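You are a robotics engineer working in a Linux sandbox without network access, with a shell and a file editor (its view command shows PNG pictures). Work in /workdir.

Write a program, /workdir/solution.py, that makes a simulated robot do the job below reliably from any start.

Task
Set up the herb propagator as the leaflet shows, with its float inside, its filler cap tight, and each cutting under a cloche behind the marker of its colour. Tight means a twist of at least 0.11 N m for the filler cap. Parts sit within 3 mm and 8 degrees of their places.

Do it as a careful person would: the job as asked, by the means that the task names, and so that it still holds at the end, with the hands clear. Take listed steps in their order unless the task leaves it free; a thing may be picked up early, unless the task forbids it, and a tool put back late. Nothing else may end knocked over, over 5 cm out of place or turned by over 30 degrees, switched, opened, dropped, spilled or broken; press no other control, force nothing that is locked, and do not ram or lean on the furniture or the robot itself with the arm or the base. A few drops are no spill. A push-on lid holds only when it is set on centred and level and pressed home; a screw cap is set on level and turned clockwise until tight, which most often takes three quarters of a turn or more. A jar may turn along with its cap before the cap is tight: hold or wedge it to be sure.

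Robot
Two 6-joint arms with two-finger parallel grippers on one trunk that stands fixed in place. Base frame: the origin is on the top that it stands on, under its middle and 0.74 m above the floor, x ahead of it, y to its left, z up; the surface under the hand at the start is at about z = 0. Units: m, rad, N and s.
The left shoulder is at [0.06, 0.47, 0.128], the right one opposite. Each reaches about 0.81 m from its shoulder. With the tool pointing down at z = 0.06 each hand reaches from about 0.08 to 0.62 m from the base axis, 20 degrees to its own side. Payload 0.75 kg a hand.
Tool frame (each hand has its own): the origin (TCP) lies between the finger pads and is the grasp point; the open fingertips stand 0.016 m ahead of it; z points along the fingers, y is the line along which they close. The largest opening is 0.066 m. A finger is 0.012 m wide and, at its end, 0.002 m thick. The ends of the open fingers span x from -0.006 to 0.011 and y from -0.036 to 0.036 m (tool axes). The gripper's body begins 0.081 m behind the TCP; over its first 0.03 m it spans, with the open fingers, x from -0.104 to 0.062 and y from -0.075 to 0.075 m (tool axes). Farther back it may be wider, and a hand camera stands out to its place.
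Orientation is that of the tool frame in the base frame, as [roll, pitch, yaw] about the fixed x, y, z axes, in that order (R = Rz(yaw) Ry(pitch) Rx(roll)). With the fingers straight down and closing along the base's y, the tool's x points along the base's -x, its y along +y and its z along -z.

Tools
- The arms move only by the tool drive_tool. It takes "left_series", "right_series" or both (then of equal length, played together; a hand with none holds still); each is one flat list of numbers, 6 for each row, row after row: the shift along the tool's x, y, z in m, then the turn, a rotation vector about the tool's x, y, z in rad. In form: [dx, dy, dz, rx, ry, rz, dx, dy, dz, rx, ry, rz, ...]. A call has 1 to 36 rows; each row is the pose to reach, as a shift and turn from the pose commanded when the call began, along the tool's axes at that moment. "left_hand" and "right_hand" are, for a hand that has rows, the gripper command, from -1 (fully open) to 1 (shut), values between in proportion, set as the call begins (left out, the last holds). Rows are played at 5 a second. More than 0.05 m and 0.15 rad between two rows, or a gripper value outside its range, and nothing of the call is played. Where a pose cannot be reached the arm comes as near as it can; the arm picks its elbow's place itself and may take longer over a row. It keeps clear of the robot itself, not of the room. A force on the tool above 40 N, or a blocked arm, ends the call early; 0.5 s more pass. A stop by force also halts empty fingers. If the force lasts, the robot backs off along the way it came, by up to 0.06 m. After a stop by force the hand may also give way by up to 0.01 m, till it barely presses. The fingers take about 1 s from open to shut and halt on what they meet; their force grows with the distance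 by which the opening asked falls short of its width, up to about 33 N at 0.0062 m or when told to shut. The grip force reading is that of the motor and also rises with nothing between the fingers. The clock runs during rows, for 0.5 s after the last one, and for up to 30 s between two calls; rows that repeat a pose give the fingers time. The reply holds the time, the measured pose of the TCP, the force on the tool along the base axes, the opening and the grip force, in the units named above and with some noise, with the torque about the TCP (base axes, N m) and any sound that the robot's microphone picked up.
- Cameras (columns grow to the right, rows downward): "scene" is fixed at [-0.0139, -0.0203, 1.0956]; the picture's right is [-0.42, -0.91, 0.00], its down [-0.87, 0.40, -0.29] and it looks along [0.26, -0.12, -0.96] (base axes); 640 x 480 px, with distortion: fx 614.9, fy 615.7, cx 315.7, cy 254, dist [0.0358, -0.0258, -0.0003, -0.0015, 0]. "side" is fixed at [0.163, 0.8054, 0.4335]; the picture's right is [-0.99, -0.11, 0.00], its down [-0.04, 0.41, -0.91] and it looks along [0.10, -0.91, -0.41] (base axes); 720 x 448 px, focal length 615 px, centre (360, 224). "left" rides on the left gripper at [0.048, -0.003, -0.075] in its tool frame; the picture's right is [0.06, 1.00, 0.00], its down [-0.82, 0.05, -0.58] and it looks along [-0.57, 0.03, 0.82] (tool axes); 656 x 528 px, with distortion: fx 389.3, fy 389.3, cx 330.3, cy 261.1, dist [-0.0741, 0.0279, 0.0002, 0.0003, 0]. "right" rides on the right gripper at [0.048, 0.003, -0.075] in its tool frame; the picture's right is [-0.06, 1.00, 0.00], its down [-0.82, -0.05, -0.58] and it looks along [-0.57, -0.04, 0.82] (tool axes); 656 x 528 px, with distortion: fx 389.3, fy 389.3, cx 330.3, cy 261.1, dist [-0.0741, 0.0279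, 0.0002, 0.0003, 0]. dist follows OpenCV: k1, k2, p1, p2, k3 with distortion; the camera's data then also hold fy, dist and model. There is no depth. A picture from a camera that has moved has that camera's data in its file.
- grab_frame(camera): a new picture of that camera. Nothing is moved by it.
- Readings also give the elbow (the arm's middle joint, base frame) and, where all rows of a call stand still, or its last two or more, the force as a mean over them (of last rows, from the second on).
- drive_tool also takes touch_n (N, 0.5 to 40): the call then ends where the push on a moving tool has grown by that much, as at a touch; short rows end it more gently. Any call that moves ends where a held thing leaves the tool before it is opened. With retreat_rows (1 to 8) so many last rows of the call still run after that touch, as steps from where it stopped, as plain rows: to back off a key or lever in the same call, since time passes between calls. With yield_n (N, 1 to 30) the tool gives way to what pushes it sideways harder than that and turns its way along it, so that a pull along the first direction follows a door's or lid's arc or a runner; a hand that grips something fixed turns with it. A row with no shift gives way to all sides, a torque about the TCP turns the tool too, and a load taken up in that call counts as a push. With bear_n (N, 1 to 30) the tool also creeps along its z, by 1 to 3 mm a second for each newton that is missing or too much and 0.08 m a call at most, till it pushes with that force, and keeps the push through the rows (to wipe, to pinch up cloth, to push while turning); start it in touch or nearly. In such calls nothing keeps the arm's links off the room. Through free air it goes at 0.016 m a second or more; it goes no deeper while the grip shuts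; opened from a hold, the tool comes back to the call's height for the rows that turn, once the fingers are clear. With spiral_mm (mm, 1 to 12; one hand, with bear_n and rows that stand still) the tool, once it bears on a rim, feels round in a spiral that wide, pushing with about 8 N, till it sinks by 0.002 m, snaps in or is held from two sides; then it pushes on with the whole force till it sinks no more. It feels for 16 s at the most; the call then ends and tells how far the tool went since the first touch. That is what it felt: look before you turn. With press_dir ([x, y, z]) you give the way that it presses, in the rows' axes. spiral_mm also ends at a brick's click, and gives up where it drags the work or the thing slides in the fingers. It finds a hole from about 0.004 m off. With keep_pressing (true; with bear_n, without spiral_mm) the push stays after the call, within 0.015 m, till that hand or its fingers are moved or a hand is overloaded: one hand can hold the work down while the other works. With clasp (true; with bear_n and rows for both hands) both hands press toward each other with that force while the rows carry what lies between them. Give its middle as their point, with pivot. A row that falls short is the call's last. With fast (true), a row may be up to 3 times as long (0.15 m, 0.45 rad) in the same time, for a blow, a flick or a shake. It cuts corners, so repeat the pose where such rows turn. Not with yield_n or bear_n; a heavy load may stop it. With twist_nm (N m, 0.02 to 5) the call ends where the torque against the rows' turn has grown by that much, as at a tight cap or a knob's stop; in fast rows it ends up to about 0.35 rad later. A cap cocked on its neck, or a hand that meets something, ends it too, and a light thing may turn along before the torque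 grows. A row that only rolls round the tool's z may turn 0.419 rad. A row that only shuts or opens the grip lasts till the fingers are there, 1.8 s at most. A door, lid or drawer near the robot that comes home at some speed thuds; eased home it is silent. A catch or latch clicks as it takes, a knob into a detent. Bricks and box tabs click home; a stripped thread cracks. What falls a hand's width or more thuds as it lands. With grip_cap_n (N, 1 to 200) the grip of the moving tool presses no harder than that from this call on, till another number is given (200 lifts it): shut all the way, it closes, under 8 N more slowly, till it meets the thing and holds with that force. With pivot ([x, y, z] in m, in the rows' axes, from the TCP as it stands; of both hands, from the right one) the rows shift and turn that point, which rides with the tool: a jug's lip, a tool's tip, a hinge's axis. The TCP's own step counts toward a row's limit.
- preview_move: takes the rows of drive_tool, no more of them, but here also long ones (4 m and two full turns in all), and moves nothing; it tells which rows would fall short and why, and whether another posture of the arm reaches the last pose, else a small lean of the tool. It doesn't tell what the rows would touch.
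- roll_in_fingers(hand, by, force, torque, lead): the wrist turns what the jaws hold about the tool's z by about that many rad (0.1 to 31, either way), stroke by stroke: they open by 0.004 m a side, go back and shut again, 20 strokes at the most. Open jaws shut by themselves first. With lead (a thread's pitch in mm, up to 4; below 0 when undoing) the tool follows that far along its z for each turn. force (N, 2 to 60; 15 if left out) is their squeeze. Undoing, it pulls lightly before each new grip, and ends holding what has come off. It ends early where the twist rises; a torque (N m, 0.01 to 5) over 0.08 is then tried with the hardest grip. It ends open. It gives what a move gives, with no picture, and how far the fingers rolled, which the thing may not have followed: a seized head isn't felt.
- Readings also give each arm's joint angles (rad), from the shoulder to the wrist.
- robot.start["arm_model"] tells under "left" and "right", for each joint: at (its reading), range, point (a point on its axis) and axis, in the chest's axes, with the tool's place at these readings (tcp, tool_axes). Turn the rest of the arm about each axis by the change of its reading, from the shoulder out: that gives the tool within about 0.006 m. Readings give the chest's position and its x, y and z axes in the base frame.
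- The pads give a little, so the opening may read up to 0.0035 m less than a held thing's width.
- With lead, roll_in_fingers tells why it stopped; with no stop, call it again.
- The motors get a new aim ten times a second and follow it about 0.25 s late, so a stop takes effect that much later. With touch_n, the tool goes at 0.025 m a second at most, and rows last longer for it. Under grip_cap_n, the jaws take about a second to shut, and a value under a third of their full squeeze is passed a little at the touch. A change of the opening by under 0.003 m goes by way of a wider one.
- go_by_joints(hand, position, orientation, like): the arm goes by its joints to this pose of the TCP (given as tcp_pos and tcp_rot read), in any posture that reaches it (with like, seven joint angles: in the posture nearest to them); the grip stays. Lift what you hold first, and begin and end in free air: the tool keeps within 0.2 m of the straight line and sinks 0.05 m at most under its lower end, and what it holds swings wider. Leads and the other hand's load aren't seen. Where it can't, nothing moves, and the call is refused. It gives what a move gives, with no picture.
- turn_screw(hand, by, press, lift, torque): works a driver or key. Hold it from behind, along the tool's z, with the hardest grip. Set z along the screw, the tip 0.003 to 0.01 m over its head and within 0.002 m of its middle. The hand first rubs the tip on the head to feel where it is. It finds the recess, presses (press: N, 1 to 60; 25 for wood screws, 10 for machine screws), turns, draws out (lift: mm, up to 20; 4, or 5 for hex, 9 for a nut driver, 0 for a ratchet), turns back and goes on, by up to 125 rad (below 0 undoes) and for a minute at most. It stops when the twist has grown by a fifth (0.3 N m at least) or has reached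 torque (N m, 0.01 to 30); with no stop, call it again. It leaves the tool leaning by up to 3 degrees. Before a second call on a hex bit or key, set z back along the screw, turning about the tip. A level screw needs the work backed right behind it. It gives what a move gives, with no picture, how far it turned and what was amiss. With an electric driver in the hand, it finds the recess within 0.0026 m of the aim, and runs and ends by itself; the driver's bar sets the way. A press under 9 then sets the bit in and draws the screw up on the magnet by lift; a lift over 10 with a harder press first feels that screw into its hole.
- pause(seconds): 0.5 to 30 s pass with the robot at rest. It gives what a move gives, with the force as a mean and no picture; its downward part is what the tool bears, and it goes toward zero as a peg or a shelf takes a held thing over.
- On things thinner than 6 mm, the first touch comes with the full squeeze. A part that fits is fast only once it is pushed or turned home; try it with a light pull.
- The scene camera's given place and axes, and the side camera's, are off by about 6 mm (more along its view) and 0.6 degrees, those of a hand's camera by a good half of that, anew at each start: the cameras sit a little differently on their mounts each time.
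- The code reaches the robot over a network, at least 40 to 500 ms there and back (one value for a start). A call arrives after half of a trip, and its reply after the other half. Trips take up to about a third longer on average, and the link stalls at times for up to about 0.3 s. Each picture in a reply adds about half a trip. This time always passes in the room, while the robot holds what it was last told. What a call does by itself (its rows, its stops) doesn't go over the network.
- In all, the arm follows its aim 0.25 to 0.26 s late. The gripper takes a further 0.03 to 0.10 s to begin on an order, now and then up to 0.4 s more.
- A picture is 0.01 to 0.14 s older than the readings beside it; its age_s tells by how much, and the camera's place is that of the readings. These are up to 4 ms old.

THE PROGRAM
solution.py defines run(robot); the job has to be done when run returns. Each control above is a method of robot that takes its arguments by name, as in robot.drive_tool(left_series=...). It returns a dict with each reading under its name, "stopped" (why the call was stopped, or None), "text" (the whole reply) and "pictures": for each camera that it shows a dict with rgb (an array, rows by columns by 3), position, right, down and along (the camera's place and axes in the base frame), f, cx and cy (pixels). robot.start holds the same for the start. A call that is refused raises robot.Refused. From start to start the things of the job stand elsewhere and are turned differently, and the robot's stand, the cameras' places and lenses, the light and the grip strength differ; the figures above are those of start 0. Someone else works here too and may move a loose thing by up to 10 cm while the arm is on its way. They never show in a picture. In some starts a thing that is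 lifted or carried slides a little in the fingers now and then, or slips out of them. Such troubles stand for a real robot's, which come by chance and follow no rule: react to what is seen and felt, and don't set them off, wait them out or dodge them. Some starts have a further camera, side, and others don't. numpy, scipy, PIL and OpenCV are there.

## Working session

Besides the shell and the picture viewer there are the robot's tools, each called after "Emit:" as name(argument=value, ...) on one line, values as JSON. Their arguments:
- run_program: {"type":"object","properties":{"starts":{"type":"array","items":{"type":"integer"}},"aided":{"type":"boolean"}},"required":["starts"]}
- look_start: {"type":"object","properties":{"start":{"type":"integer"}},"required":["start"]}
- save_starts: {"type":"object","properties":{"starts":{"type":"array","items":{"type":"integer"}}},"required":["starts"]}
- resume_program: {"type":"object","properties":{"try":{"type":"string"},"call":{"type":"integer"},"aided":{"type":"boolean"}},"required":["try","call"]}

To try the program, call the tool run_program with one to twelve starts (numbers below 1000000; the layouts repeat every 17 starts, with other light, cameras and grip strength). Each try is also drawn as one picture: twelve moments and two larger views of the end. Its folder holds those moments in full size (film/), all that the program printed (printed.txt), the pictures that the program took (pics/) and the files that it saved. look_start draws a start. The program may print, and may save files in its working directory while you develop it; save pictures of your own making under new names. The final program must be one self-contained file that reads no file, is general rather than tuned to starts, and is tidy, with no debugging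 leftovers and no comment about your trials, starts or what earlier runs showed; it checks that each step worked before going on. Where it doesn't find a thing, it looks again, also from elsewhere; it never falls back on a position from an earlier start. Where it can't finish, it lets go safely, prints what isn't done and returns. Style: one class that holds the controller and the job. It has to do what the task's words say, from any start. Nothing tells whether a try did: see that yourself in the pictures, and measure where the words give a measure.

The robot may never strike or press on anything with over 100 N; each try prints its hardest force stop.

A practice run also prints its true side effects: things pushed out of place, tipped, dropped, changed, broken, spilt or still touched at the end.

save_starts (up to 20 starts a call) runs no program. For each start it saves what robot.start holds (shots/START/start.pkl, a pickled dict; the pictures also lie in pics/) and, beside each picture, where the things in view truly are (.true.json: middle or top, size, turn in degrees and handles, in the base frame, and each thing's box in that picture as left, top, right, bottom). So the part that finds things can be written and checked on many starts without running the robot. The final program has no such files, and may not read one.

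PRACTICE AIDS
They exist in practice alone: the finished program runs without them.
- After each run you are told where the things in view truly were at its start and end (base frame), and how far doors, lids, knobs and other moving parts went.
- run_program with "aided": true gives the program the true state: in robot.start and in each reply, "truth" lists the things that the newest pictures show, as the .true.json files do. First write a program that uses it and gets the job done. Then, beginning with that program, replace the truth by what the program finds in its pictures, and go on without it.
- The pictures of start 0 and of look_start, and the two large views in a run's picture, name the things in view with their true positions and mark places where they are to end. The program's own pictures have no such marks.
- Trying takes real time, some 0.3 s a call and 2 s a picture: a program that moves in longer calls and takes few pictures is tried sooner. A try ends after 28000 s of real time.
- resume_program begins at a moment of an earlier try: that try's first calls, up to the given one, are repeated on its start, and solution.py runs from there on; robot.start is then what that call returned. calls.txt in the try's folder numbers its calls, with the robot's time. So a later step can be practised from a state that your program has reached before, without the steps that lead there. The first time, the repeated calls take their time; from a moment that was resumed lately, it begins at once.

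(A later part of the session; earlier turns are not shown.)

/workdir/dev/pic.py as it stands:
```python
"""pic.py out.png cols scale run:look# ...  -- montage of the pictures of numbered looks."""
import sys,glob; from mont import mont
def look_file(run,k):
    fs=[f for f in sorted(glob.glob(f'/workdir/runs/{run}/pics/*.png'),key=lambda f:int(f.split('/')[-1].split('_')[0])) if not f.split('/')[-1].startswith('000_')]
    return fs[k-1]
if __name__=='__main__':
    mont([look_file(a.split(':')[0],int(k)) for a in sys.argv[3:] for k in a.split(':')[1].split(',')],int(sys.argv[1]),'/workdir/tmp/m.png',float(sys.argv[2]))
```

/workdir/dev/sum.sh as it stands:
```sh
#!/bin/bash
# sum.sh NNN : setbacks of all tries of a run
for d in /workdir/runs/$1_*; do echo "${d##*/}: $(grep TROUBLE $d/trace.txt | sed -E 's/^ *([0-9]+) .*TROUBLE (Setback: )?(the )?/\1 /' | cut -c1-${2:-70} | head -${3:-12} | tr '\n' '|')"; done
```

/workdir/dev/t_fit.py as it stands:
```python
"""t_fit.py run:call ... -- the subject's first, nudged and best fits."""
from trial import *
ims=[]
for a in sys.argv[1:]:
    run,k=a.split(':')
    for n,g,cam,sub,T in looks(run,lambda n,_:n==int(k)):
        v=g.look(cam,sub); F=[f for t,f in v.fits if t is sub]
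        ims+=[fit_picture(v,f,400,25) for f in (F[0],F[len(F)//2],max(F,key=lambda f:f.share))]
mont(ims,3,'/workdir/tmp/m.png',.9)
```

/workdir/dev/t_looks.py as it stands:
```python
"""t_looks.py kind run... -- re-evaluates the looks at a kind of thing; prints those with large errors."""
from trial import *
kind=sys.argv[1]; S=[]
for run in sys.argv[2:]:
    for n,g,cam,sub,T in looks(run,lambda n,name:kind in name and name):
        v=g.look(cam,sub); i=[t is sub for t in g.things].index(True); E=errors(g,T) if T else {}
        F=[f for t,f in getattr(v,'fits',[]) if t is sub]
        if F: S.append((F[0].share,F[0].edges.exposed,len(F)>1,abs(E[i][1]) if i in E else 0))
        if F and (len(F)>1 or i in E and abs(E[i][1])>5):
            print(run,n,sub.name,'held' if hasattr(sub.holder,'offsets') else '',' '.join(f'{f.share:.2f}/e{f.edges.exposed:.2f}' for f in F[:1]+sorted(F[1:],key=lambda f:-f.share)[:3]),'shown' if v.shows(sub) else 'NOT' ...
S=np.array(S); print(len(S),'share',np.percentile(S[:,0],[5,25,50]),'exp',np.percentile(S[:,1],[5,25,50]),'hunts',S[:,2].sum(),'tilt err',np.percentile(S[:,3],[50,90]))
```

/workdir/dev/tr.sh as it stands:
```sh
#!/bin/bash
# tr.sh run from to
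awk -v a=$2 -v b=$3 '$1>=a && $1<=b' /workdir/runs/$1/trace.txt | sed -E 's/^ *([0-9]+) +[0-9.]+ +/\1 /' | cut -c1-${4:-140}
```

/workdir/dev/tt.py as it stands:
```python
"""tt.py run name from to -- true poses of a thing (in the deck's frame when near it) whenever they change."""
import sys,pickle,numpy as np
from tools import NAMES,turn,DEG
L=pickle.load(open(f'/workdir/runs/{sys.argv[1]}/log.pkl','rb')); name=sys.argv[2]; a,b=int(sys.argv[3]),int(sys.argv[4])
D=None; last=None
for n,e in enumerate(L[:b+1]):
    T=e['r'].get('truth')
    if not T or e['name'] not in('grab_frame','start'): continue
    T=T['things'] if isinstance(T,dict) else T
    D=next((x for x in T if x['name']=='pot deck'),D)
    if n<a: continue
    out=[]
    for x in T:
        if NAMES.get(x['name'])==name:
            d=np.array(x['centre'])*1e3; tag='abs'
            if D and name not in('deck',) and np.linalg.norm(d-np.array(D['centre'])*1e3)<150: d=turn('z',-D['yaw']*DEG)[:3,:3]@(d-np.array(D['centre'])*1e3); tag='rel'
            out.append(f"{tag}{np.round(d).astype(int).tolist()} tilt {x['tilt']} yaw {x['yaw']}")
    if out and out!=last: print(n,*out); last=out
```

Emit:
run_program(starts=[1,0,3,5,7,8,12,13,15], aided=true)

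```text
start 1: the program ran to its end; ended at 389 s after 1804 calls; force stops 0; side effects: none; picture: runs/021_start1/film.png
truly, at the start (base frame, m): stoneware trough middle [0.205, -0.01, 0.031], turned 10.0 degrees; level float middle [0.162, 0.342, 0.048], turned -86.0 degrees; pot deck middle [0.342, 0.268, 0.034], turned -86.0 degrees; net pot middle [0.511, -0.354, 0.024], turned -77.0 degrees; basil cutting middle [0.263, -0.347, 0.047], turned -96.0 degrees; basil marker middle [0.182, -0.258, 0.034], turned -96.0 degrees; cloche middle [0.197, 0.271, 0.051], turned -86.0 degrees; net pot middle [0.224, -0.467, 0.024], turned -137.0 degrees; sage cutting middle [0.28, -0.188, 0.047], turned -96.0 degrees; sage marker middle [0.174, -0.333, 0.034], turned -96.0 degrees; cloche middle [0.163, 0.176, 0.051], turned -86.0 degrees; net pot middle [0.418, -0.479, 0.024], turned -137.0 degrees; oregano cutting middle [0.271, -0.267, 0.047], turned -96.0 degrees; oregano marker middle [0.19, -0.184, 0.034], turned -96.0 degrees; cloche middle [0.25, 0.187, 0.051], turned -86.0 degrees; filler cap middle [0.222, 0.346, 0.016], turned -86.0 degrees
truly, at the end (base frame, m): stoneware trough middle [0.205, -0.01, 0.031], turned 10.0 degrees; level float middle [0.162, 0.342, 0.048], turned -86.0 degrees; pot deck middle [0.342, 0.268, 0.034], turned -86.0 degrees; net pot middle [0.511, -0.354, 0.024], turned -77.0 degrees; basil cutting middle [0.263, -0.347, 0.047], turned -96.0 degrees; basil marker middle [0.182, -0.258, 0.034], turned -96.0 degrees; cloche middle [0.197, 0.271, 0.051], turned -86.0 degrees; net pot middle [0.224, -0.467, 0.024], turned -137.0 degrees; sage cutting middle [0.28, -0.188, 0.047], turned -96.0 degrees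; sage marker middle [0.174, -0.333, 0.034], turned -96.0 degrees; cloche middle [0.163, 0.176, 0.051], turned -86.0 degrees; net pot middle [0.418, -0.479, 0.024], turned -137.0 degrees; oregano cutting middle [0.271, -0.267, 0.047], turned -96.0 degrees; oregano marker middle [0.19, -0.184, 0.034], turned -96.0 degrees; cloche middle [0.25, 0.187, 0.051], turned -86.0 degrees; filler cap middle [0.222, 0.346, 0.016], turned -86.0 degrees

start 0: the program ran to its end; ended at 971 s after 747 calls; force stops 0; side effects: none; picture: runs/021_start0/film.png
truly, at the start (base frame, m): stoneware trough middle [0.263, -0.031, 0.031], turned 24.0 degrees; level float middle [0.231, 0.315, 0.048], turned -89.0 degrees; pot deck middle [0.408, 0.234, 0.034], turned -89.0 degrees; net pot middle [0.137, -0.251, 0.021], turned -92.0 degrees; basil cutting middle [0.335, -0.42, 0.047], turned -90.0 degrees; basil marker middle [0.245, -0.34, 0.034], turned -90.0 degrees; cloche middle [0.263, 0.243, 0.051], turned -89.0 degrees; net pot middle [0.463, -0.318, 0.032], turned 117.0 degrees; sage cutting middle [0.335, -0.26, 0.047], turned -90.0 degrees; sage marker middle [0.245, -0.415, 0.034], turned -90.0 degrees; cloche middle [0.225, 0.15, 0.051], turned -89.0 degrees; net pot middle [0.215, -0.514, 0.021], turned -4.0 degrees; oregano cutting middle [0.279, -0.3, 0.026], turned 57.0 degrees; oregano marker middle [0.245, -0.265, 0.034], turned -90.0 degrees; cloche middle [0.313, 0.157, 0.051], turned -89.0 degrees; filler cap middle [0.291, 0.317, 0.016], turned -89.0 degrees
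truly, at the end (base frame, m): stoneware trough middle [0.263, -0.03, 0.031], turned 24.0 degrees; level float middle [0.31, -0.041, 0.046], turned -107.0 degrees; pot deck middle [0.263, -0.031, 0.072], turned 24.0 degrees; net pot middle [0.256, -0.014, 0.056], turned 69.0 degrees; basil cutting middle [0.186, -0.045, 0.091], turned -34.0 degrees; basil marker middle [0.211, -0.097, 0.094], turned 24.0 degrees; cloche middle [0.188, -0.045, 0.111], turned -122.0 degrees; net pot middle [0.187, -0.045, 0.056], turned -136.0 degrees; sage cutting middle [0.256, -0.014, 0.091], turned -64.0 degrees; sage marker middle [0.28, -0.068, 0.094], turned 24.0 degrees; cloche middle [0.255, -0.013, 0.111], turned -85.0 degrees; net pot middle [0.324, 0.018, 0.056], turned 87.0 degrees; oregano cutting middle [0.324, 0.018, 0.091], turned -28.0 degrees; oregano marker middle [0.348, -0.036, 0.094], turned 24.0 degrees; cloche middle [0.324, 0.018, 0.111], turned -87.0 degrees; filler cap middle [0.243, -0.077, 0.085], turned -22.0 degrees
The propagator is set up.
GRADE all within 2 mm
time 971 calls 747 cpu 113

start 3: the program ran to its end; ended at 955 s after 762 calls; force stops 0; side effects: none; picture: runs/021_start3/film.png
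truly, at the start (base frame, m): stoneware trough middle [0.332, -0.052, 0.031], turned -93.0 degrees; level float middle [0.222, 0.317, 0.048], turned -90.0 degrees; pot deck middle [0.4, 0.353, 0.027], turned -77.0 degrees; net pot middle [0.529, -0.396, 0.024], turned -123.0 degrees; basil cutting middle [0.308, -0.415, 0.047], turned -90.0 degrees; basil marker middle [0.218, -0.335, 0.034], turned -90.0 degrees; cloche middle [0.252, 0.244, 0.051], turned -90.0 degrees; net pot middle [0.192, -0.112, 0.024], turned 124.0 degrees; sage cutting middle [0.308, -0.255, 0.047], turned -90.0 degrees; sage marker middle [0.218, -0.41, 0.034], turned -90.0 degrees; cloche middle [0.212, 0.152, 0.051], turned -90.0 degrees; net pot middle [0.427, -0.527, 0.021], turned -5.0 degrees; oregano cutting middle [0.308, -0.335, 0.047], turned -90.0 degrees; oregano marker middle [0.218, -0.26, 0.034], turned -90.0 degrees; cloche middle [0.3, 0.158, 0.051], turned -90.0 degrees; filler cap middle [0.282, 0.317, 0.016], turned -90.0 degrees
truly, at the end (base frame, m): stoneware trough middle [0.332, -0.053, 0.031], turned -92.0 degrees; level float middle [0.3, -0.088, 0.046], turned -110.0 degrees; pot deck middle [0.333, -0.052, 0.072], turned -92.0 degrees; net pot middle [0.353, 0.021, 0.056], turned -96.0 degrees; basil cutting middle [0.354, 0.021, 0.091], turned -89.0 degrees; basil marker middle [0.297, 0.024, 0.094], turned -92.0 degrees; cloche middle [0.347, -0.127, 0.111], turned -139.0 degrees; net pot middle [0.352, -0.053, 0.056], turned 168.0 degrees; sage cutting middle [0.352, -0.053, 0.091], turned -83.0 degrees; sage marker middle [0.293, -0.051, 0.094], turned -93.0 degrees; cloche middle [0.352, -0.052, 0.111], turned -117.0 degrees; net pot middle [0.348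, -0.128, 0.056], turned -168.0 degrees; oregano cutting middle [0.349, -0.128, 0.091], turned -97.0 degrees; oregano marker middle [0.29, -0.125, 0.094], turned -92.0 degrees; cloche middle [0.355, 0.021, 0.111], turned -94.0 degrees; filler cap middle [0.3, -0.014, 0.085], turned -5.0 degrees
The propagator is set up.
GRADE pot 2.1/0, cloche 2.5/0
time 955 calls 762 cpu 108

start 5: the program ran to its end; ended at 1440 s after 768 calls; force stops 0; side effects: none; picture: runs/021_start5/film.png
truly, at the start (base frame, m): stoneware trough middle [0.199, 0.042, 0.031], turned 47.0 degrees; level float middle [0.229, 0.407, 0.048], turned -89.0 degrees; pot deck middle [0.406, 0.326, 0.034], turned -89.0 degrees; net pot middle [0.534, -0.386, 0.021], turned -135.0 degrees; basil cutting middle [0.335, -0.32, 0.047], turned -90.0 degrees; basil marker middle [0.245, -0.24, 0.034], turned -90.0 degrees; cloche middle [0.276, 0.332, 0.051], turned -108.0 degrees; net pot middle [0.114, -0.189, 0.024], turned 43.0 degrees; sage cutting middle [0.335, -0.16, 0.047], turned -90.0 degrees; sage marker middle [0.245, -0.315, 0.034], turned -90.0 degrees; cloche middle [0.222, 0.242, 0.051], turned -89.0 degrees; net pot middle [0.527, -0.282, 0.021], turned 50.0 degrees; oregano cutting middle [0.266, -0.257, 0.026], turned -43.0 degrees; oregano marker middle [0.245, -0.165, 0.034], turned -90.0 degrees; cloche middle [0.31, 0.249, 0.051], turned -89.0 degrees; filler cap middle [0.289, 0.408, 0.016], turned -89.0 degrees
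truly, at the end (base frame, m): stoneware trough middle [0.2, 0.041, 0.031], turned 47.0 degrees; level float middle [0.248, 0.048, 0.046], turned -142.0 degrees; pot deck middle [0.198, 0.041, 0.072], turned 47.0 degrees; net pot middle [0.236, 0.109, 0.056], turned -144.0 degrees; basil cutting middle [0.002, -0.172, 0.019], turned 17.0 degrees; basil marker middle [0.245, -0.24, 0.034], turned -90.0 degrees; cloche middle [0.276, 0.332, 0.051], turned -108.0 degrees; net pot middle [0.135, -0.001, 0.056], turned 89.0 degrees; sage cutting middle [0.335, -0.16, 0.047], turned -90.0 degrees; sage marker middle [0.245, -0.315, 0.034], turned -90.0 degrees; cloche middle [0.222, 0.242, 0.051], turned -89.0 degrees; net pot middle [0.185, 0.055, 0.056], turned 137.0 degrees; oregano cutting middle [0.266, -0.257, 0.026], turned -43.0 degrees; oregano marker middle [0.245, -0.165, 0.034], turned -90.0 degrees; cloche middle [0.31, 0.249, 0.051], turned -89.0 degrees; filler cap middle [0.197, -0.009, 0.085], turned -55.0 degrees
Not done: put the red cutting in, put the blue cut
GRADE deck 2.0/0, pot 2.0/0, red cutting 227.2/94, cloche 265.6/0, red marker 218.8/0, blue cutting 265.5/0, cloche 201.0/0, blue marker 334.6/0, yellow cutting 372.8/102, cloche 146.7/0, yellow marker 243.5/0
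time 1439 calls 758 cpu 216

start 7: the program ran to its end; ended at 1066 s after 795 calls; force stops 0; side effects: none; picture: runs/021_start7/film.png
truly, at the start (base frame, m): stoneware trough middle [0.23, -0.011, 0.031], turned 80.0 degrees; level float middle [0.231, 0.358, 0.048], turned -91.0 degrees; pot deck middle [0.444, 0.363, 0.027], turned -1.0 degrees; net pot middle [0.44, -0.483, 0.021], turned -179.0 degrees; basil cutting middle [0.335, -0.37, 0.047], turned -90.0 degrees; basil marker middle [0.245, -0.29, 0.034], turned -90.0 degrees; cloche middle [0.261, 0.285, 0.051], turned -91.0 degrees; net pot middle [0.495, -0.303, 0.024], turned -16.0 degrees; sage cutting middle [0.335, -0.21, 0.047], turned -90.0 degrees; sage marker middle [0.245, -0.365, 0.034], turned -90.0 degrees; cloche middle [0.22, 0.193, 0.051], turned -91.0 degrees; net pot middle [0.403, -0.103, 0.024], turned 105.0 degrees; oregano cutting middle [0.335, -0.29, 0.047], turned -90.0 degrees; oregano marker middle [0.245, -0.215, 0.034], turned -90.0 degrees; cloche middle [0.308, 0.197, 0.051], turned -91.0 degrees; filler cap middle [0.291, 0.358, 0.016], turned -91.0 degrees
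truly, at the end (base frame, m): stoneware trough middle [0.231, -0.01, 0.031], turned 80.0 degrees; level float middle [0.267, 0.022, 0.046], turned -101.0 degrees; pot deck middle [0.231, -0.009, 0.072], turned 80.0 degrees; net pot middle [0.226, 0.068, 0.056], turned -136.0 degrees; basil cutting middle [0.199, -0.079, 0.091], turned -36.0 degrees; basil marker middle [0.256, -0.089, 0.094], turned 80.0 degrees; cloche middle [0.225, 0.068, 0.111], turned -120.0 degrees; net pot middle [0.213, -0.007, 0.056], turned -155.0 degrees; sage cutting middle [0.212, -0.007, 0.091], turned -80.0 degrees; sage marker middle [0.272, -0.016, 0.094], turned 80.0 degrees; cloche middle [0.213, -0.006, 0.111], turned -98.0 degrees; net pot middle [0.2, -0.08, 0.056], turned 83.0 degrees; oregano cutting middle [0.227, 0.068, 0.091], turned -11.0 degrees; oregano marker middle [0.284, 0.057, 0.094], turned 80.0 degrees; cloche middle [0.199, -0.08, 0.111], turned -120.0 degrees; filler cap middle [0.258, -0.052, 0.085], turned -20.0 degrees
The propagator is set up.
GRADE red marker 1.6/6
time 1066 calls 795 cpu 124

start 8: the program ran to its end; ended at 932 s after 779 calls; force stops 0; side effects: none; picture: runs/021_start8/film.png
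truly, at the start (base frame, m): stoneware trough middle [0.286, 0.008, 0.031], turned -92.0 degrees; level float middle [0.185, 0.365, 0.048], turned -90.0 degrees; pot deck middle [0.36, 0.28, 0.034], turned -90.0 degrees; net pot middle [0.275, -0.508, 0.024], turned -53.0 degrees; basil cutting middle [0.367, -0.304, 0.026], turned -116.0 degrees; basil marker middle [0.195, -0.29, 0.034], turned -90.0 degrees; cloche middle [0.215, 0.292, 0.051], turned -90.0 degrees; net pot middle [0.177, -0.035, 0.024], turned 7.0 degrees; sage cutting middle [0.285, -0.21, 0.047], turned -90.0 degrees; sage marker middle [0.195, -0.365, 0.034], turned -90.0 degrees; cloche middle [0.175, 0.2, 0.051], turned -90.0 degrees; net pot middle [0.511, -0.294, 0.024], turned -68.0 degrees; oregano cutting middle [0.285, -0.289, 0.047], turned -89.0 degrees; oregano marker middle [0.195, -0.215, 0.034], turned -90.0 degrees; cloche middle [0.263, 0.205, 0.051], turned -90.0 degrees; filler cap middle [0.245, 0.365, 0.016], turned -90.0 degrees
truly, at the end (base frame, m): stoneware trough middle [0.286, 0.008, 0.031], turned -92.0 degrees; level float middle [0.256, -0.029, 0.046], turned -112.0 degrees; pot deck middle [0.287, 0.008, 0.072], turned -92.0 degrees; net pot middle [0.306, 0.008, 0.056], turned 95.0 degrees; basil cutting middle [0.308, 0.083, 0.091], turned 143.0 degrees; basil marker middle [0.249, 0.085, 0.094], turned -92.0 degrees; cloche middle [0.309, 0.083, 0.111], turned -96.0 degrees; net pot middle [0.309, 0.083, 0.056], turned 12.0 degrees; sage cutting middle [0.305, 0.007, 0.091], turned -75.0 degrees; sage marker middle [0.248, 0.01, 0.094], turned -92.0 degrees; cloche middle [0.304, -0.066, 0.111], turned -118.0 degrees; net pot middle [0.305, -0.067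, 0.056], turned -127.0 degrees; oregano cutting middle [0.304, -0.066, 0.091], turned -77.0 degrees; oregano marker middle [0.245, -0.065, 0.094], turned -92.0 degrees; cloche middle [0.305, 0.007, 0.111], turned -101.0 degrees; filler cap middle [0.254, 0.047, 0.085], turned -21.0 degrees
The propagator is set up.
GRADE all within 2 mm
time 932 calls 779 cpu 123

start 12: the program ran to its end; ended at 1034 s after 830 calls; force stops 0; side effects: none; picture: runs/021_start12/film.png
truly, at the start (base frame, m): stoneware trough middle [0.257, -0.004, 0.031], turned -91.0 degrees; level float middle [0.235, 0.365, 0.048], turned -90.0 degrees; pot deck middle [0.41, 0.28, 0.034], turned -90.0 degrees; net pot middle [0.139, -0.239, 0.021], turned -49.0 degrees; basil cutting middle [0.335, -0.37, 0.047], turned -91.0 degrees; cloche middle [0.265, 0.292, 0.051], turned -90.0 degrees; net pot middle [0.093, -0.327, 0.024], turned -14.0 degrees; sage cutting middle [0.335, -0.21, 0.047], turned -90.0 degrees; sage marker middle [0.245, -0.365, 0.034], turned -90.0 degrees; cloche middle [0.225, 0.2, 0.051], turned -90.0 degrees; net pot middle [0.436, 0.068, 0.024], turned 20.0 degrees; oregano cutting middle [0.369, -0.348, 0.026], turned 35.0 degrees; oregano marker middle [0.245, -0.215, 0.034], turned -90.0 degrees; cloche middle [0.313, 0.205, 0.051], turned -90.0 degrees; filler cap middle [0.295, 0.365, 0.016], turned -90.0 degrees; parts board middle [0.335, -0.29, 0.012], turned -90.0 degrees
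truly, at the end (base frame, m): stoneware trough middle [0.257, -0.004, 0.031], turned -90.0 degrees; level float middle [0.227, -0.041, 0.046], turned -127.0 degrees; pot deck middle [0.257, -0.004, 0.072], turned -90.0 degrees; net pot middle [0.275, -0.08, 0.056], turned -60.0 degrees; basil cutting middle [0.276, 0.071, 0.091], turned 151.0 degrees; basil marker middle [0.219, 0.071, 0.094], turned -90.0 degrees; cloche middle [0.276, -0.003, 0.111], turned -116.0 degrees; net pot middle [0.277, -0.004, 0.056], turned -120.0 degrees; sage cutting middle [0.277, -0.004, 0.091], turned -59.0 degrees; sage marker middle [0.218, -0.003, 0.094], turned -90.0 degrees; cloche middle [0.276, 0.071, 0.111], turned -93.0 degrees; net pot middle [0.277, 0.071, 0.056], turned -63.0 degrees; oregano cutting middle [0.276, -0.08, 0.091], turned -103.0 degrees; oregano marker middle [0.218, -0.078, 0.094], turned -90.0 degrees; cloche middle [0.276, -0.079, 0.111], turned -152.0 degrees; filler cap middle [0.224, 0.034, 0.085], turned -19.0 degrees
The propagator is set up.
GRADE all within 2 mm
time 1034 calls 830 cpu 129

start 13: the program ran to its end; ended at 1243 s after 886 calls; force stops 0; side effects: none; picture: runs/021_start13/film.png
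truly, at the start (base frame, m): stoneware trough middle [0.217, 0.078, 0.031], turned 167.0 degrees; level float middle [0.235, 0.415, 0.048], turned -90.0 degrees; pot deck middle [0.41, 0.33, 0.034], turned -90.0 degrees; net pot middle [0.395, -0.415, 0.024], turned 101.0 degrees; basil cutting middle [0.335, -0.32, 0.047], turned -90.0 degrees; basil marker middle [0.245, -0.24, 0.034], turned -90.0 degrees; cloche middle [0.265, 0.342, 0.051], turned -90.0 degrees; net pot middle [0.441, -0.044, 0.021], turned -141.0 degrees; sage cutting middle [0.335, -0.16, 0.047], turned -90.0 degrees; sage marker middle [0.245, -0.315, 0.034], turned -90.0 degrees; cloche middle [0.225, 0.25, 0.051], turned -90.0 degrees; net pot middle [0.486, -0.418, 0.021], turned 15.0 degrees; oregano cutting middle [0.335, -0.239, 0.047], turned -90.0 degrees; oregano marker middle [0.245, -0.165, 0.034], turned -90.0 degrees; cloche middle [0.313, 0.255, 0.051], turned -90.0 degrees; filler cap middle [0.295, 0.415, 0.016], turned -90.0 degrees
truly, at the end (base frame, m): stoneware trough middle [0.217, 0.078, 0.031], turned 166.0 degrees; level float middle [0.188, 0.115, 0.046], turned -145.0 degrees; pot deck middle [0.218, 0.078, 0.072], turned 166.0 degrees; net pot middle [0.287, 0.04, 0.056], turned 174.0 degrees; basil cutting middle [0.286, 0.04, 0.091], turned -60.0 degrees; basil marker middle [0.301, 0.099, 0.094], turned 167.0 degrees; cloche middle [0.213, 0.059, 0.111], turned -131.0 degrees; net pot middle [0.141, 0.077, 0.056], turned 153.0 degrees; sage cutting middle [0.213, 0.059, 0.091], turned 161.0 degrees; sage marker middle [0.228, 0.117, 0.094], turned 166.0 degrees; cloche middle [0.286, 0.041, 0.111], turned -101.0 degrees; net pot middle [0.213, 0.058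, 0.056], turned 124.0 degrees; oregano cutting middle [0.14, 0.076, 0.091], turned -21.0 degrees; oregano marker middle [0.155, 0.134, 0.094], turned 166.0 degrees; cloche middle [0.142, 0.076, 0.111], turned -138.0 degrees; filler cap middle [0.263, 0.102, 0.085], turned -7.0 degrees
The propagator is set up.
GRADE cloche 2.2/0
time 1242 calls 886 cpu 140

start 15: the program ran to its end; ended at 988 s after 847 calls; force stops 0; side effects: none; picture: runs/021_start15/film.png
truly, at the start (base frame, m): stoneware trough middle [0.26, -0.007, 0.031], turned 117.0 degrees; level float middle [0.227, 0.368, 0.048], turned -91.0 degrees; pot deck middle [0.401, 0.281, 0.034], turned -91.0 degrees; net pot middle [0.117, -0.297, 0.024], turned 83.0 degrees; basil cutting middle [0.341, -0.463, 0.018], turned 135.0 degrees; basil marker middle [0.245, -0.29, 0.034], turned -90.0 degrees; cloche middle [0.256, 0.295, 0.051], turned -91.0 degrees; net pot middle [0.14, -0.189, 0.021], turned 100.0 degrees; sage cutting middle [0.335, -0.21, 0.047], turned -90.0 degrees; sage marker middle [0.245, -0.365, 0.034], turned -90.0 degrees; cloche middle [0.215, 0.203, 0.051], turned -91.0 degrees; net pot middle [0.506, -0.312, 0.024], turned -52.0 degrees; oregano cutting middle [0.335, -0.289, 0.047], turned -90.0 degrees; oregano marker middle [0.245, -0.215, 0.034], turned -90.0 degrees; cloche middle [0.303, 0.207, 0.051], turned -91.0 degrees; filler cap middle [0.287, 0.368, 0.016], turned -91.0 degrees
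truly, at the end (base frame, m): stoneware trough middle [0.261, -0.006, 0.031], turned 117.0 degrees; level float middle [0.27, 0.042, 0.046], turned -129.0 degrees; pot deck middle [0.261, -0.007, 0.072], turned 117.0 degrees; net pot middle [0.278, -0.082, 0.056], turned 68.0 degrees; basil cutting middle [0.279, -0.082, 0.091], turned -80.0 degrees; basil marker middle [0.331, -0.056, 0.094], turned 117.0 degrees; cloche middle [0.279, -0.083, 0.111], turned -154.0 degrees; net pot middle [0.209, 0.051, 0.056], turned -48.0 degrees; sage cutting middle [0.244, -0.016, 0.091], turned -56.0 degrees; sage marker middle [0.296, 0.012, 0.094], turned 117.0 degrees; cloche middle [0.21, 0.051, 0.111], turned -106.0 degrees; net pot middle [0.244, -0.015, 0.056], turned -89.0 degrees; oregano cutting middle [0.21, 0.051, 0.091], turned -113.0 degrees; oregano marker middle [0.263, 0.079, 0.094], turned 117.0 degrees; cloche middle [0.244, -0.015, 0.111], turned -115.0 degrees; filler cap middle [0.308, -0.025, 0.085], turned -8.0 degrees
The propagator is set up.
GRADE all within 2 mm
time 988 calls 847 cpu 108
```

```bash
cd /workdir/dev && ./sum.sh 021 50 14; ./tr.sh 021_start5 380 520 150 | grep -v "step " | head -60; python tt.py 021_start5 "red cutting" 380 760 | head
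```

```text
021_start0: 746 The propagator is set up.|
021_start1: 
021_start12: 653 cloche doesn't sit right.|829 The propagator is set up.|
021_start13: 685 yellow marker isn't where it was.|759 yellow marker doesn't go into its place.|770 yellow marker doesn't go into its place.|786 yellow marker doesn't go into its place.|798 yellow marker doesn't go into its place.|824 yellow marker doesn't show in its place.|885 The propagator is set up.|
021_start15: 95 left arm's move was cut short (stopped in row 8|557 cloche doesn't sit right.|846 The propagator is set up.|
021_start3: 761 The propagator is set up.|
021_start5: 543 red cutting doesn't sit right.|592 red cutting doesn't sit right.|630 red cutting doesn't go into its place.|642 right arm finds no clear way.|653 right arm's move was cut short (out of reach).|664 right arm's move was cut short (out of reach).|675 right arm finds no clear way.|686 right arm's move was cut short (out of reach).|713 red cutting doesn't go into its place.|725 right arm finds no clear way.|738 right arm's move was cut short (out of reach).|751 right arm's move was cut short (out of reach).|757 Not done: put the red cutting in, put the blue|
021_start7: 628 cloche doesn't sit right.|794 The propagator is set up.|
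021_start8: 457 red cutting doesn't sit right.|778 The propagator is set up.|
388 advance left 1.7
389 look#100 right  deck:0.97/s1/e0.26 pot:1.00/s0/e0.83 chg[0.1 -0.0 0.0] tilt0.5 ERR[-3.5 -2.4 0.3]-0
390 fingers 56.6 -> 56.5 g0
392 look#101 right  deck:0.97/s0/e0.40 pot:1.00/s0/e1.00 chg[-0.0 -0.1 -0.5] tilt0.0 ERR[-3.6 -2.4 -0.2]0
393 travel r [188 49 140] w65.6
394 look#102 right  deck:0.92/s1/e0.42 pot:1.00/s0/e1.00 chg[0.1 -0.1 -0.0] tilt0.3 ERR[-3.4 -2.5 -0.3]0
394 VERIFY pot True [1.4 19.5 -36.5] rot [0.0 -0.1 76.0]
394 == SNAP put the pot in cpu 113
397 travel r [292 -554 249] w65.6
398 travel l [245 125 154] w65.9
399 look#103 left  deck:0.85/s0/e0.60 chg[-0.0 -0.0 -0.0] tilt38.0 ERR[-69.0 307.5 8.0]-64
400 travel l [206 36 181] w65.9
401 look#104 left  deck:0.98/s0/e0.49 chg[0.0 0.0 0.0] tilt38.0 ERR[-69.0 307.6 8.0]-64
402 travel l [154 8 171] w65.9
403 look#105 left  deck:0.98/s0/e0.51 chg[0.0 -0.0 0.0] tilt38.0 ERR[-69.0 307.6 8.0]-64
404 travel l [188 65 181] w65.9
405 look#106 left  deck:0.93/s1/e0.57 chg[0.0 0.0 0.0] tilt38.0 ERR[-69.0 307.6 8.0]-64
405 SURVEY missing, doubt [] ['yellow cutting']
405 PLAN pot right (0, -90, 0) 3.0 TABLE [528 -392 21]
406 travel l [301 541 250] w65.9
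407 travel r [534 -392 95] w59.0
409 look#107 right  pot:0.94/s1/e0.96 chg[0.1 0.2 -0.5] tilt77.9 ERR[-6.2 -5.8 -0.0]-0
413 look#108 right  pot:0.93/s1/e1.00 chg[-0.1 -0.2 -0.3] tilt77.7 ERR[-6.3 -6.0 -0.3]-0
418 advance left 0.4
419 fingers 0.0 -> 46.4 g16
421 look#109 right  pot:0.79/s1/e0.78 chg[-0.1 0.2 -0.1] tilt77.9 ERR[-6.0 -5.8 0.5]-0
422 travel r [410 -476 88] w46.4
424 look#110 right  pot:0.90/s0/e0.78 chg[-0.1 -0.1 -0.1] tilt76.7 ERR[-7.1 -5.6 0.6]-0
426 look#111 right  pot:0.89/s0/e0.78 chg[-0.1 -0.1 -0.1] tilt77.1 ERR[-7.7 -4.9 0.8]-1
437 advance left 0.9
438 look#112 right  pot:0.90/s0/e0.78 chg[-0.1 -0.1 -0.0] tilt76.7 ERR[-7.6 -5.1 -0.6]-1
439 fingers 56.4 -> 56.5 g0
440 == SNAP put the pot in cpu 120
443 travel r [292 -554 249] w56.5
444 travel l [265 113 150] w65.9
445 look#113 left  deck:0.92/s1/e0.49 chg[-0.0 -0.0 -0.0] tilt38.0 ERR[-69.0 307.6 8.0]-64
446 travel l [246 124 153] w65.9
447 look#114 left  deck:0.83/s1/e0.60 chg[0.0 0.0 0.0] tilt38.0 ERR[-69.0 307.6 8.0]-64
448 travel l [206 37 182] w65.9
449 look#115 left  deck:0.96/s1/e0.57 chg[0.0 0.0 0.0] tilt38.0 ERR[-69.0 307.6 8.0]-64
450 travel l [154 9 171] w65.9
451 look#116 left  deck:0.99/s1/e0.51 chg[0.0 0.0 0.0] tilt38.0 ERR[-69.0 307.6 8.0]-64
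452 travel l [301 542 250] w65.9
453 travel r [403 -473 167] w65.8
454 look#117 right  pot:1.00/s1/e1.00 chg[0.9 0.1 0.2] tilt77.7 ERR[-6.7 -5.0 -0.4]-0
454 SURVEY missing, doubt [] ['yellow cutting']
454 PLAN pot right (0, 30, 0) 1.4 seat [421 -460 21]
455 travel r [384 -522 72] w58.9
457 look#118 right  pot:0.94/s0/e1.00 chg[0.1 0.1 -0.1] tilt77.7 ERR[-6.6 -4.8 -0.5]-0
460 look#119 right  pot:0.98/s1/e1.00 chg[-0.2 0.2 0.2] tilt77.5 ERR[-6.7 -4.7 -0.3]-0
465 advance left 0.5
466 fingers 0.0 -> 46.8 g16
468 look#120 right  pot:1.00/s0/e0.80 chg[0.2 0.3 0.2] tilt77.0 ERR[-6.5 -4.6 0.6]-0
469 travel r [227 103 143] w46.8
471 look#121 right  deck:0.99/s1/e0.29 pot:1.00/s0/e0.80 chg[0.2 -0.0 -0.1] tilt0.1 ERR[-3.7 -3.1 0.2]0
477 look#122 right  deck:0.58/s5/e0.29X pot:1.00/s0/e0.80 chg[-0.0 0.0 -0.0] tilt0.1 ERR[-3.6 -1.6 0.1]0
487 advance left 1.4
488 look#123 right  deck:0.99/s0/e0.24 pot:1.00/s0/e0.80 chg[-0.1 -0.1 0.2] tilt0.1 ERR[-3.1 -3.0 0.2]-1
489 fingers 56.8 -> 56.6 g0
491 look#124 right  deck:0.99/s0/e0.34 pot:0.98/s0/e1.00 chg[0.4 -0.1 -0.3] tilt0.9 ERR[-2.7 -3.1 -0.1]1
389 abs[335, -320, 47] tilt 0 yaw -90.0
518 abs[334, -319, 76] tilt 0 yaw -90.0
521 rel[-76, 22, 64] tilt 1 yaw -34.0
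525 rel[-76, 20, 48] tilt 1 yaw -34.0
531 rel[-75, 20, 35] tilt 1 yaw -34.0
541 rel[-76, 22, 19] tilt 0 yaw -35.0
569 rel[-76, 18, 52] tilt 1 yaw -36.0
572 rel[-72, 20, 62] tilt 17 yaw 25.0
575 rel[-73, 20, 48] tilt 18 yaw 25.0
580 rel[-74, 19, 30] tilt 18 yaw 25.0grep: /workdir/runs/021_start1/trace.txt: No such file or directory
```

```bash
cd /workdir/dev && sed -n '/^def recognise/,$p' ../src/c_vision.py; sed -n '/^def fit_noise/,/^def recognise/p' ../src/c_vision.py | tail -n +12; grep -n "yellow cutting" ../runs/021_start5/trace.txt | cut -c1-170 | head -8; ./tr.sh 021_start5 537 544 250;  ./tr.sh 021_start8 452 458 250
```

```text
def recognise(view, camera, thing, others, spots=None, floor=0.0):
    """Searches the picture for a thing in any of the ways that it may lie on a floor; gives the best find or None."""
    hiding = {"blind", "paper", *thing.paints}
    if thing.kind in ("pot", "cap", "cloche"):
        hiding = hiding - {"white"} if floor else hiding | {"green", "white"}
    camera, free = shift(z=-floor) @ camera, uncovered(view, others, hiding)
    guesses = []
    for spot, rest in itertools.product(spots or likely_spots(view, camera, thing, free), thing.rests):
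        height = carry(rest.pose, thing.shape.middle)[2]
        poses = [turn("z", yaw * DEG) @ rest.pose for yaw in rest.yaws]
        place = invert(camera) @ shift(*on_level(camera, spot, height)[:2])
        matches = match_silhouettes(view, thing, [place @ pose for pose in poses], free, 0.6 * thing.shape.radius)
        guesses += [Record(score=score - rest.rarity, pose=shift(*on_level(camera, best, height)[:2]) @ pose, rest=rest)
                    for (score, best), pose in sorted(zip(matches, poses), key=lambda match: -match[0][0])[:3]]
    finds = []
    for guess in sorted(guesses, key=lambda guess: -guess.score)[:5]:
        if guess.score > 0.45:
            doubt = looseness(thing, guess.pose, [0.05 * thing.shape.radius] * 2 + [6 * MM],
                              np.hypot([guess.rest.wobble] * 2 + [0.1], 0.02))
            fit = fit_outline(view, thing.shape, invert(camera) @ guess.pose, doubt, others)
            if fit and fit.share > (0.6 if floor else min(thing.crisp, view.crisp)) and fit.edges.exposed > 0.3:
                guess.score += 0.5 * fit.share - 0.005 * fit.surprise
                guess.pose, guess.fitted = shift(z=floor) @ guess.pose, fit.pose
                finds.append(guess)
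    return max(finds, key=lambda find: find.score, default=None)



def match_silhouettes(view, thing, poses, free, slack):
    """Slides the thing's silhouette over the picture by up to `slack`, for poses that share a line of sight.

    Returns, for each pose, how well the silhouette fits at best and the spot where its middle then is.
    """
    middle = carry(poses[0], thing.shape.middle)
    half = 30 if thing.kind in ("deck", "marker", "float") else 16
    pitch = 1.15 * thing.shape.radius * norm(middle) / middle[2] ** 2 / half
    play = int(slack / middle[2] / pitch) + 1
    steps = np.arange(-half - play, half + play + 1) * pitch
    grid = np.stack(np.meshgrid(steps, steps), -1) + spots_of(middle)
    at = pixels(view, grid)
    clear = np.float32(sample(free, at) > 0.5)

    def slide(image, stencil):
        return cv2.matchTemplate(image * clear, stencil, cv2.TM_CCORR)

    patches = {paint: cv2.GaussianBlur(sample(paint_map(view, paint), at), (0, 0), 0.8) for paint in thing.paints}
    results = []
    for pose in poses:
        drawn = cast([(thing.shape, pose)], grid[play:-play, play:-play].reshape(-1, 2))[1].reshape(2 * half + 1, -1)
        window = cv2.dilate(np.float32(drawn != ""), np.ones((13, 13)))
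        area, score = slide(clear, window) + 1e-3, 0
        for paint, weight in thing.paints.items():
            stencil = cv2.GaussianBlur(np.float32((drawn == paint) | (drawn == "soft")), (0, 0), 0.8)
            shown, mean = np.maximum(slide(clear, stencil), 0), slide(patches[paint], window) / area
            spread = np.maximum(slide(clear, stencil ** 2) - shown ** 2 / area, 0.5)
            scatter = np.maximum(slide(patches[paint] ** 2, window) - area * mean ** 2, 0.1)
            common = slide(patches[paint], stencil) - shown * mean
            score = score + (weight * common / np.sqrt(spread * scatter) * ramp(common / spread, 0, 0.25)
                             * ramp(shown / (stencil.sum() + 1e-3), 0.1, 0.8) ** 0.5)
        row, column = np.unravel_index(score.argmax(), score.shape)
        results.append((score[row, column], grid[row + half, column + half]))
    return results


def likely_spots(view, camera, thing, free):
    """The spots of the picture at which the thing's main paint gathers over the table."""
    pitch, height = 4 * MM, carry(thing.rests[0].pose, thing.shape.middle)[2]
    xs, ys = np.meshgrid(np.arange(-0.06, 0.72, pitch), np.arange(-0.72, 0.72, pitch), indexing="ij")
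    seen = carry(invert(camera), np.stack([xs, ys, np.full(xs.shape, height)], -1))
    spots = spots_of(seen)
    at = pixels(view, spots)
    clear = sample(free, at) * (seen[..., 2] > 0.05).astype(np.float32)
    paint = sample(paint_map(view, next(iter(thing.paints))), at) * clear
    size = (0.15 if thing.kind in ("marker", "float") else 0.3) * thing.shape.radius / pitch
    window = (2 * int(4 * size) + 1,) * 2
    ground = cv2.blur(paint, window) / np.maximum(cv2.blur(clear, window), 1e-3)
    heat = cv2.GaussianBlur(paint - ground * clear, (0, 0), size)
    found, least = [], max(0.05, 0.3 * heat.max())
    while len(found) < 6 and heat.max() > least:
        peak = np.unravel_index(heat.argmax(), heat.shape)
        found.append(spots[peak])
        heat[np.hypot(xs - xs[peak], ys - ys[peak]) < thing.shape.radius] = 0
    return found


def on_level(camera, spot, height):
    """Where the line of sight through a spot reaches a height."""
    ray = camera[:3, :3] @ np.r_[spot, 1]
    return camera[:3, 3] + ray * (height - camera[2, 3]) / min(ray[2], -0.05)


def looseness(thing, pose, shifts, turns):
    """The covariance of a thing's pose that may shift along the room's axes and turn about its middle."""
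    lever = adjoint(invert(pose) @ shift(*carry(pose, thing.shape.middle)))
    if thing.round:
        lever[5] = 0
    spreads = np.r_[np.broadcast_to(shifts, 3), np.broadcast_to(turns, 3)]
    return lever @ np.diag(spreads ** 2) @ lever.T + 1e-10 * np.eye(6)


def recognise(view, camera, thing, others, spots=None, floor=0.0):
57:  59  174.5  SURVEY missing, doubt ['yellow cutting', 'yellow marker'] []
73:  75  214.7  SURVEY missing, doubt ['yellow cutting'] []
114: 114  260.7  SURVEY missing, doubt ['yellow cutting'] []
145: 144  301.1   look#48 left  deck:0.95/s4/e0.88 yellow cutting:0.45/s0/e0.85X yellow cutting:0.28/s3/e1.00X chg[0.1 -0.0 -0.0] tilt0.4 ERR[-3.5 -3.0 -0.4]0
150: 149  318.5   look#49 right  deck:0.65/s1/e0.27X yellow cutting:0.35/s0/e0.67X yellow cutting:0.17/s1/e0.85X yellow cutting:0.21/s0/e0.90X yellow cutting:0.14/s0/e0.8
153: 151  323.8  SURVEY missing, doubt ['yellow cutting'] []
189: 185  370.9  SURVEY missing, doubt ['yellow cutting'] []
243: 251  482.3  SURVEY missing, doubt ['yellow cutting'] []
537 step r z95.8 miss [0.2 0.6 2.4] 0.3 F [-1.2 -4.8 4.9] w37.3 g16
538 step r z95.7 miss [0.2 0.8 2.2] 0.3 F [-0.5 -2.3 11.1] w37.3 g16
538 advance left 2.2
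539 fingers 47.3 -> 47.3 g0
540 step r z153.3 miss [0.6 -0.5 -1.7] 0.5 F [0.8 1.5 -1.7] w47.3 g0
541 look#136 right  deck:0.91/s0/e0.39 red cutting:0.46/s0/e0.52 red cutting:0.25/s2/e0.96X red cutting:0.42/s2/e0.79X red cutting:0.47/s1/e0.83 red cutting:0.41/s1/e0.92X red cutting:0.43/s1/e0.89X red cutting:0.91/s1/e0.50 red cutting:0.83/s1/e0.54
542 travel r [132 -27 168] w66.2
543 look#137 right  deck:0.89/s3/e0.42 red cutting:0.77/s0/e0.51 chg[-0.1 -0.2 -0.0] tilt19.7 ERR[-4.7 -4.3 -1.0]20
543 VERIFY red cutting False [-67.7 13.0 -13.0] rot [-12.9 -14.7 9.8]
543 TROUBLE Setback: the red cutting doesn't sit right.
543 == SNAP put the red cutting in cpu 142
452 step l z95.9 miss [0.0 -1.1 3.0] 0.4 F [-3.8 4.0 11.5] w37.1 g16
452 advance left 3.0
453 fingers 47.1 -> 47.3 g1
454 step l z122.4 miss [0.8 2.5 -2.7] 0.5 F [0.6 -1.4 -1.3] w46.9 g0
455 look#102 left  deck:0.72/s2/e0.28 red cutting:0.23/s0/e0.50X red cutting:0.28/s2/e0.55X red cutting:0.61/s3/e0.67 red cutting:0.27/s2/e0.69X red cutting:0.36/s1/e0.57X red cutting:0.65/s1/e0.48 red cutting:0.65/s1/e0.56 red cutting:0.45/s1/e0.59X
456 travel l [326 98 176] w65.9
457 look#103 left  deck:0.78/s3/e0.47 red cutting:0.98/s7/e1.00 chg[3.3 5.7 -0.3] tilt27.3 ERR[-7.1 -1.6 -0.2]-2
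457 VERIFY red cutting False [-67.3 11.6 -7.4] rot [-13.0 -24.4 -32.0]
457 TROUBLE Setback: the red cutting doesn't sit right.
457 == SNAP put the red cutting in cpu 94
```

```bash
cd /workdir/dev && python tt.py 021_start8 "red cutting" 400 480; ./tr.sh 021_start8 395 452 130 | grep -v "step "; python pic.py 3 0.6 021_start5:1,136,137 021_start8:102,103
```

```text
401 abs[365, -304, 55] tilt 103 yaw -116.0
404 abs[85, -140, 62] tilt 100 yaw -167.0
406 abs[86, -140, 49] tilt 100 yaw -167.0
419 abs[86, -140, 18] tilt 104 yaw -160.0
438 abs[85, -138, 45] tilt 103 yaw -162.0
441 rel[-76, 18, 60] tilt 1 yaw -113.0
443 rel[-76, 20, 49] tilt 1 yaw -112.0
447 rel[-76, 20, 34] tilt 1 yaw -113.0
455 rel[-80, 24, 22] tilt 29 yaw -113.0
474 rel[-80, 23, 54] tilt 29 yaw -113.0
477 rel[-75, 19, 60] tilt 2 yaw 143.0
480 rel[-75, 19, 49] tilt 2 yaw 143.0
398 advance left 0.6
399 fingers 0.0 -> 37.0 g16
401 look#92 right  red cutting:0.80/s1/e1.00 chg[-0.2 0.8 0.2] tilt102.8 ERR[-6.0 -0.3 -0.8]-0
402 travel r [77 -143 72] w37.0
404 look#93 right  red cutting:0.90/s0/e1.00 chg[0.1 0.2 0.0] tilt100.1 ERR[-6.0 0.4 -0.8]0
406 look#94 right  red cutting:0.90/s0/e1.00 chg[0.0 0.1 -0.1] tilt100.2 ERR[-5.6 0.5 -0.9]0
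413 advance left 0.6
414 fingers 47.0 -> 47.0 g0
415 == SNAP put the red cutting in cpu 87
418 travel r [73 -160 168] w66.2
419 look#95 right  deck:0.83/s0/e0.46 red cutting:0.87/s0/e1.00 chg[0.4 0.0 -0.2] tilt101.3 ERR[-5.9 -0.3 -0.3]-3
419 PLAN red cutting left (0, -60, 0) 2.4 seat [80 -140 18]
420 travel r [296 -547 248] w66.2
421 travel l [99 -103 76] w48.9
423 look#96 left  red cutting:0.96/s1/e1.00 chg[-0.3 -0.3 0.1] tilt102.6 ERR[-6.1 -0.6 -0.2]-1
429 look#97 left  red cutting:0.96/s0/e1.00 chg[0.0 0.1 -0.1] tilt102.7 ERR[-6.1 -0.5 -0.3]-1
435 advance left -1.1
436 fingers 0.0 -> 36.7 g16
438 look#98 left  red cutting:0.96/s0/e1.00 chg[-0.1 -0.1 0.4] tilt102.3 ERR[-6.3 -0.9 -0.4]-1
439 travel l [305 87 136] w36.7
441 look#99 left  deck:0.97/s3/e0.17 red cutting:0.98/s0/e0.96 chg[-0.2 -0.0 -0.1] tilt0.2 ERR[-6.4 -0.7 0.7]-1
443 look#100 left  deck:0.99/s5/e0.23 red cutting:0.94/s0/e0.96 chg[-0.2 0.0 0.1] tilt0.2 ERR[-6.8 -1.1 0.5]-1
446 advance left -0.1
447 look#101 left  deck:0.91/s2/e0.22 red cutting:0.88/s0/e1.00 chg[0.0 0.0 -0.1] tilt0.4 ERR[-7.3 -1.1 0.1]-1
452 advance left 3.0
```

View /workdir/tmp/m.png

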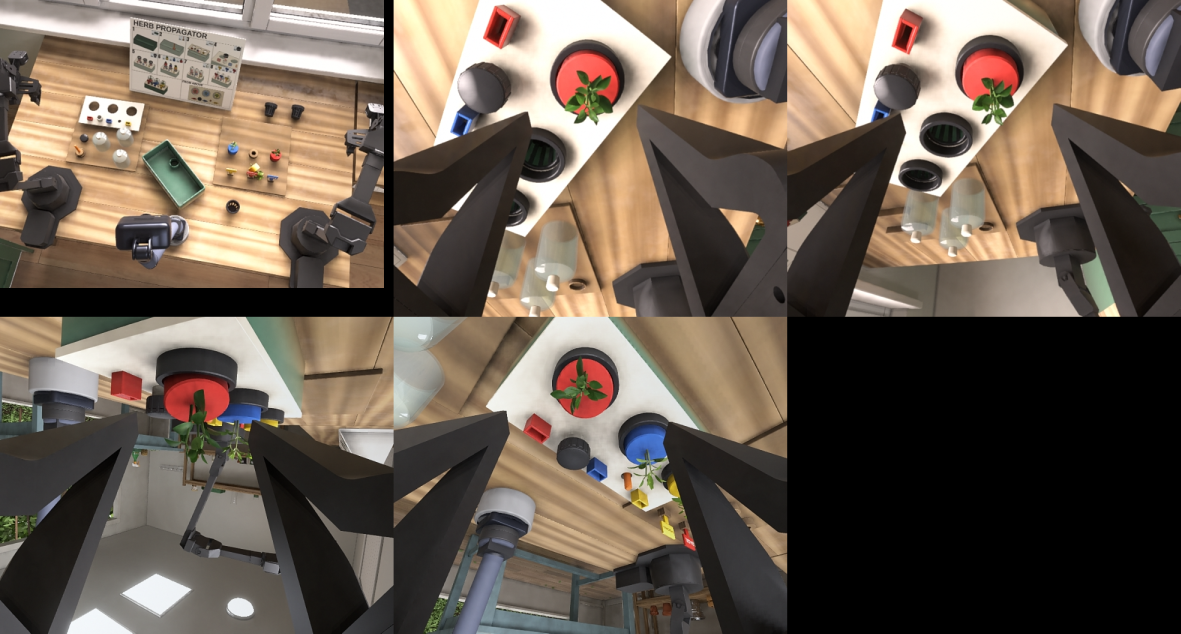

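```bash
cd /workdir/dev && python t_fit.py 021_start5:541 021_start5:590; python t_looks.py cutting 021_start{0,3,7,12,13,15} | cut -c1-150; ./tr.sh 021_start5 586 593 150
```

```text
021_start0 382 red cutting  0.61/e0.53 0.97/e0.50 0.84/e0.81 0.84/e0.52 shown [0.1 -2.1 -0.6] 19
021_start0 384 red cutting  0.41/e0.67 0.90/e0.53 0.90/e0.57 0.82/e0.55 shown [1.2 -1.5 -1.3] 2
021_start0 425 blue cutting  0.64/e0.53 0.90/e0.51 0.86/e0.53 0.79/e0.83 shown [1.3 -1.4 -1.5] 1
021_start3 421 blue cutting  0.60/e0.55 0.94/e0.55 0.94/e0.55 0.83/e0.76 shown [-0.5 1.1 -0.8] 1
021_start7 439 yellow cutting held 0.49/e1.00 0.84/e1.00 0.82/e0.91 0.82/e0.89 shown [-3.0 -1.7 1.2] -0
021_start12 406 blue cutting  0.55/e0.52 0.89/e0.51 0.85/e0.50 0.85/e0.86 shown [1.2 0.5 -0.2] 1
021_start13 486 blue cutting  0.42/e0.75 0.96/e0.50 0.93/e0.78 0.93/e0.61 shown [2.0 0.9 -1.7] 17
021_start13 488 blue cutting  0.77/e0.48 shown [2.3 1.0 -1.9] 12
021_start13 490 blue cutting  0.80/e0.47 shown [2.3 1.0 -2.1] 11
021_start13 492 blue cutting  0.44/e0.86 1.00/e0.50 0.91/e0.52 0.87/e0.73 shown [3.4 0.6 -1.6] 6
154 share [0.648 0.798 0.869] exp [0.496 0.983 1.   ] hunts 8.0 tilt err [0.514 0.982]
586 step r z101.3 miss [0.5 0.6 3.9] 0.5 F [0.7 0.2 6.3] w37.0 g16
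587 step r z100.5 miss [0.4 0.8 3.8] 0.6 F [2.8 6.6 14.8] w37.0 g16
587 advance left 6.5
588 fingers 47.0 -> 47.0 g0
589 step r z122.5 miss [1.0 0.8 -5.5] 0.5 F [-1.3 -5.2 -0.9] w47.3 g0
590 look#148 right  deck:0.95/s2/e0.31 red cutting:0.62/s0/e0.67 red cutting:0.41/s5/e1.00X red cutting:0.39/s1/e1.00X red cutting:0.44/s1/e1.00X red 
591 travel r [126 -25 176] w65.9
592 look#149 right  deck:0.87/s1/e0.58 red cutting:0.10/s0/e0.76X red cutting:0.58/s9/e0.90 red cutting:0.44/s5/e1.00X red cutting:0.53/s5/e0.90 red c
592 VERIFY red cutting False [-66.5 27.0 -4.8] rot [1.3 -28.1 71.7]
592 TROUBLE Setback: the red cutting doesn't sit right.
592 == SNAP put the red cutting in cpu 161
```

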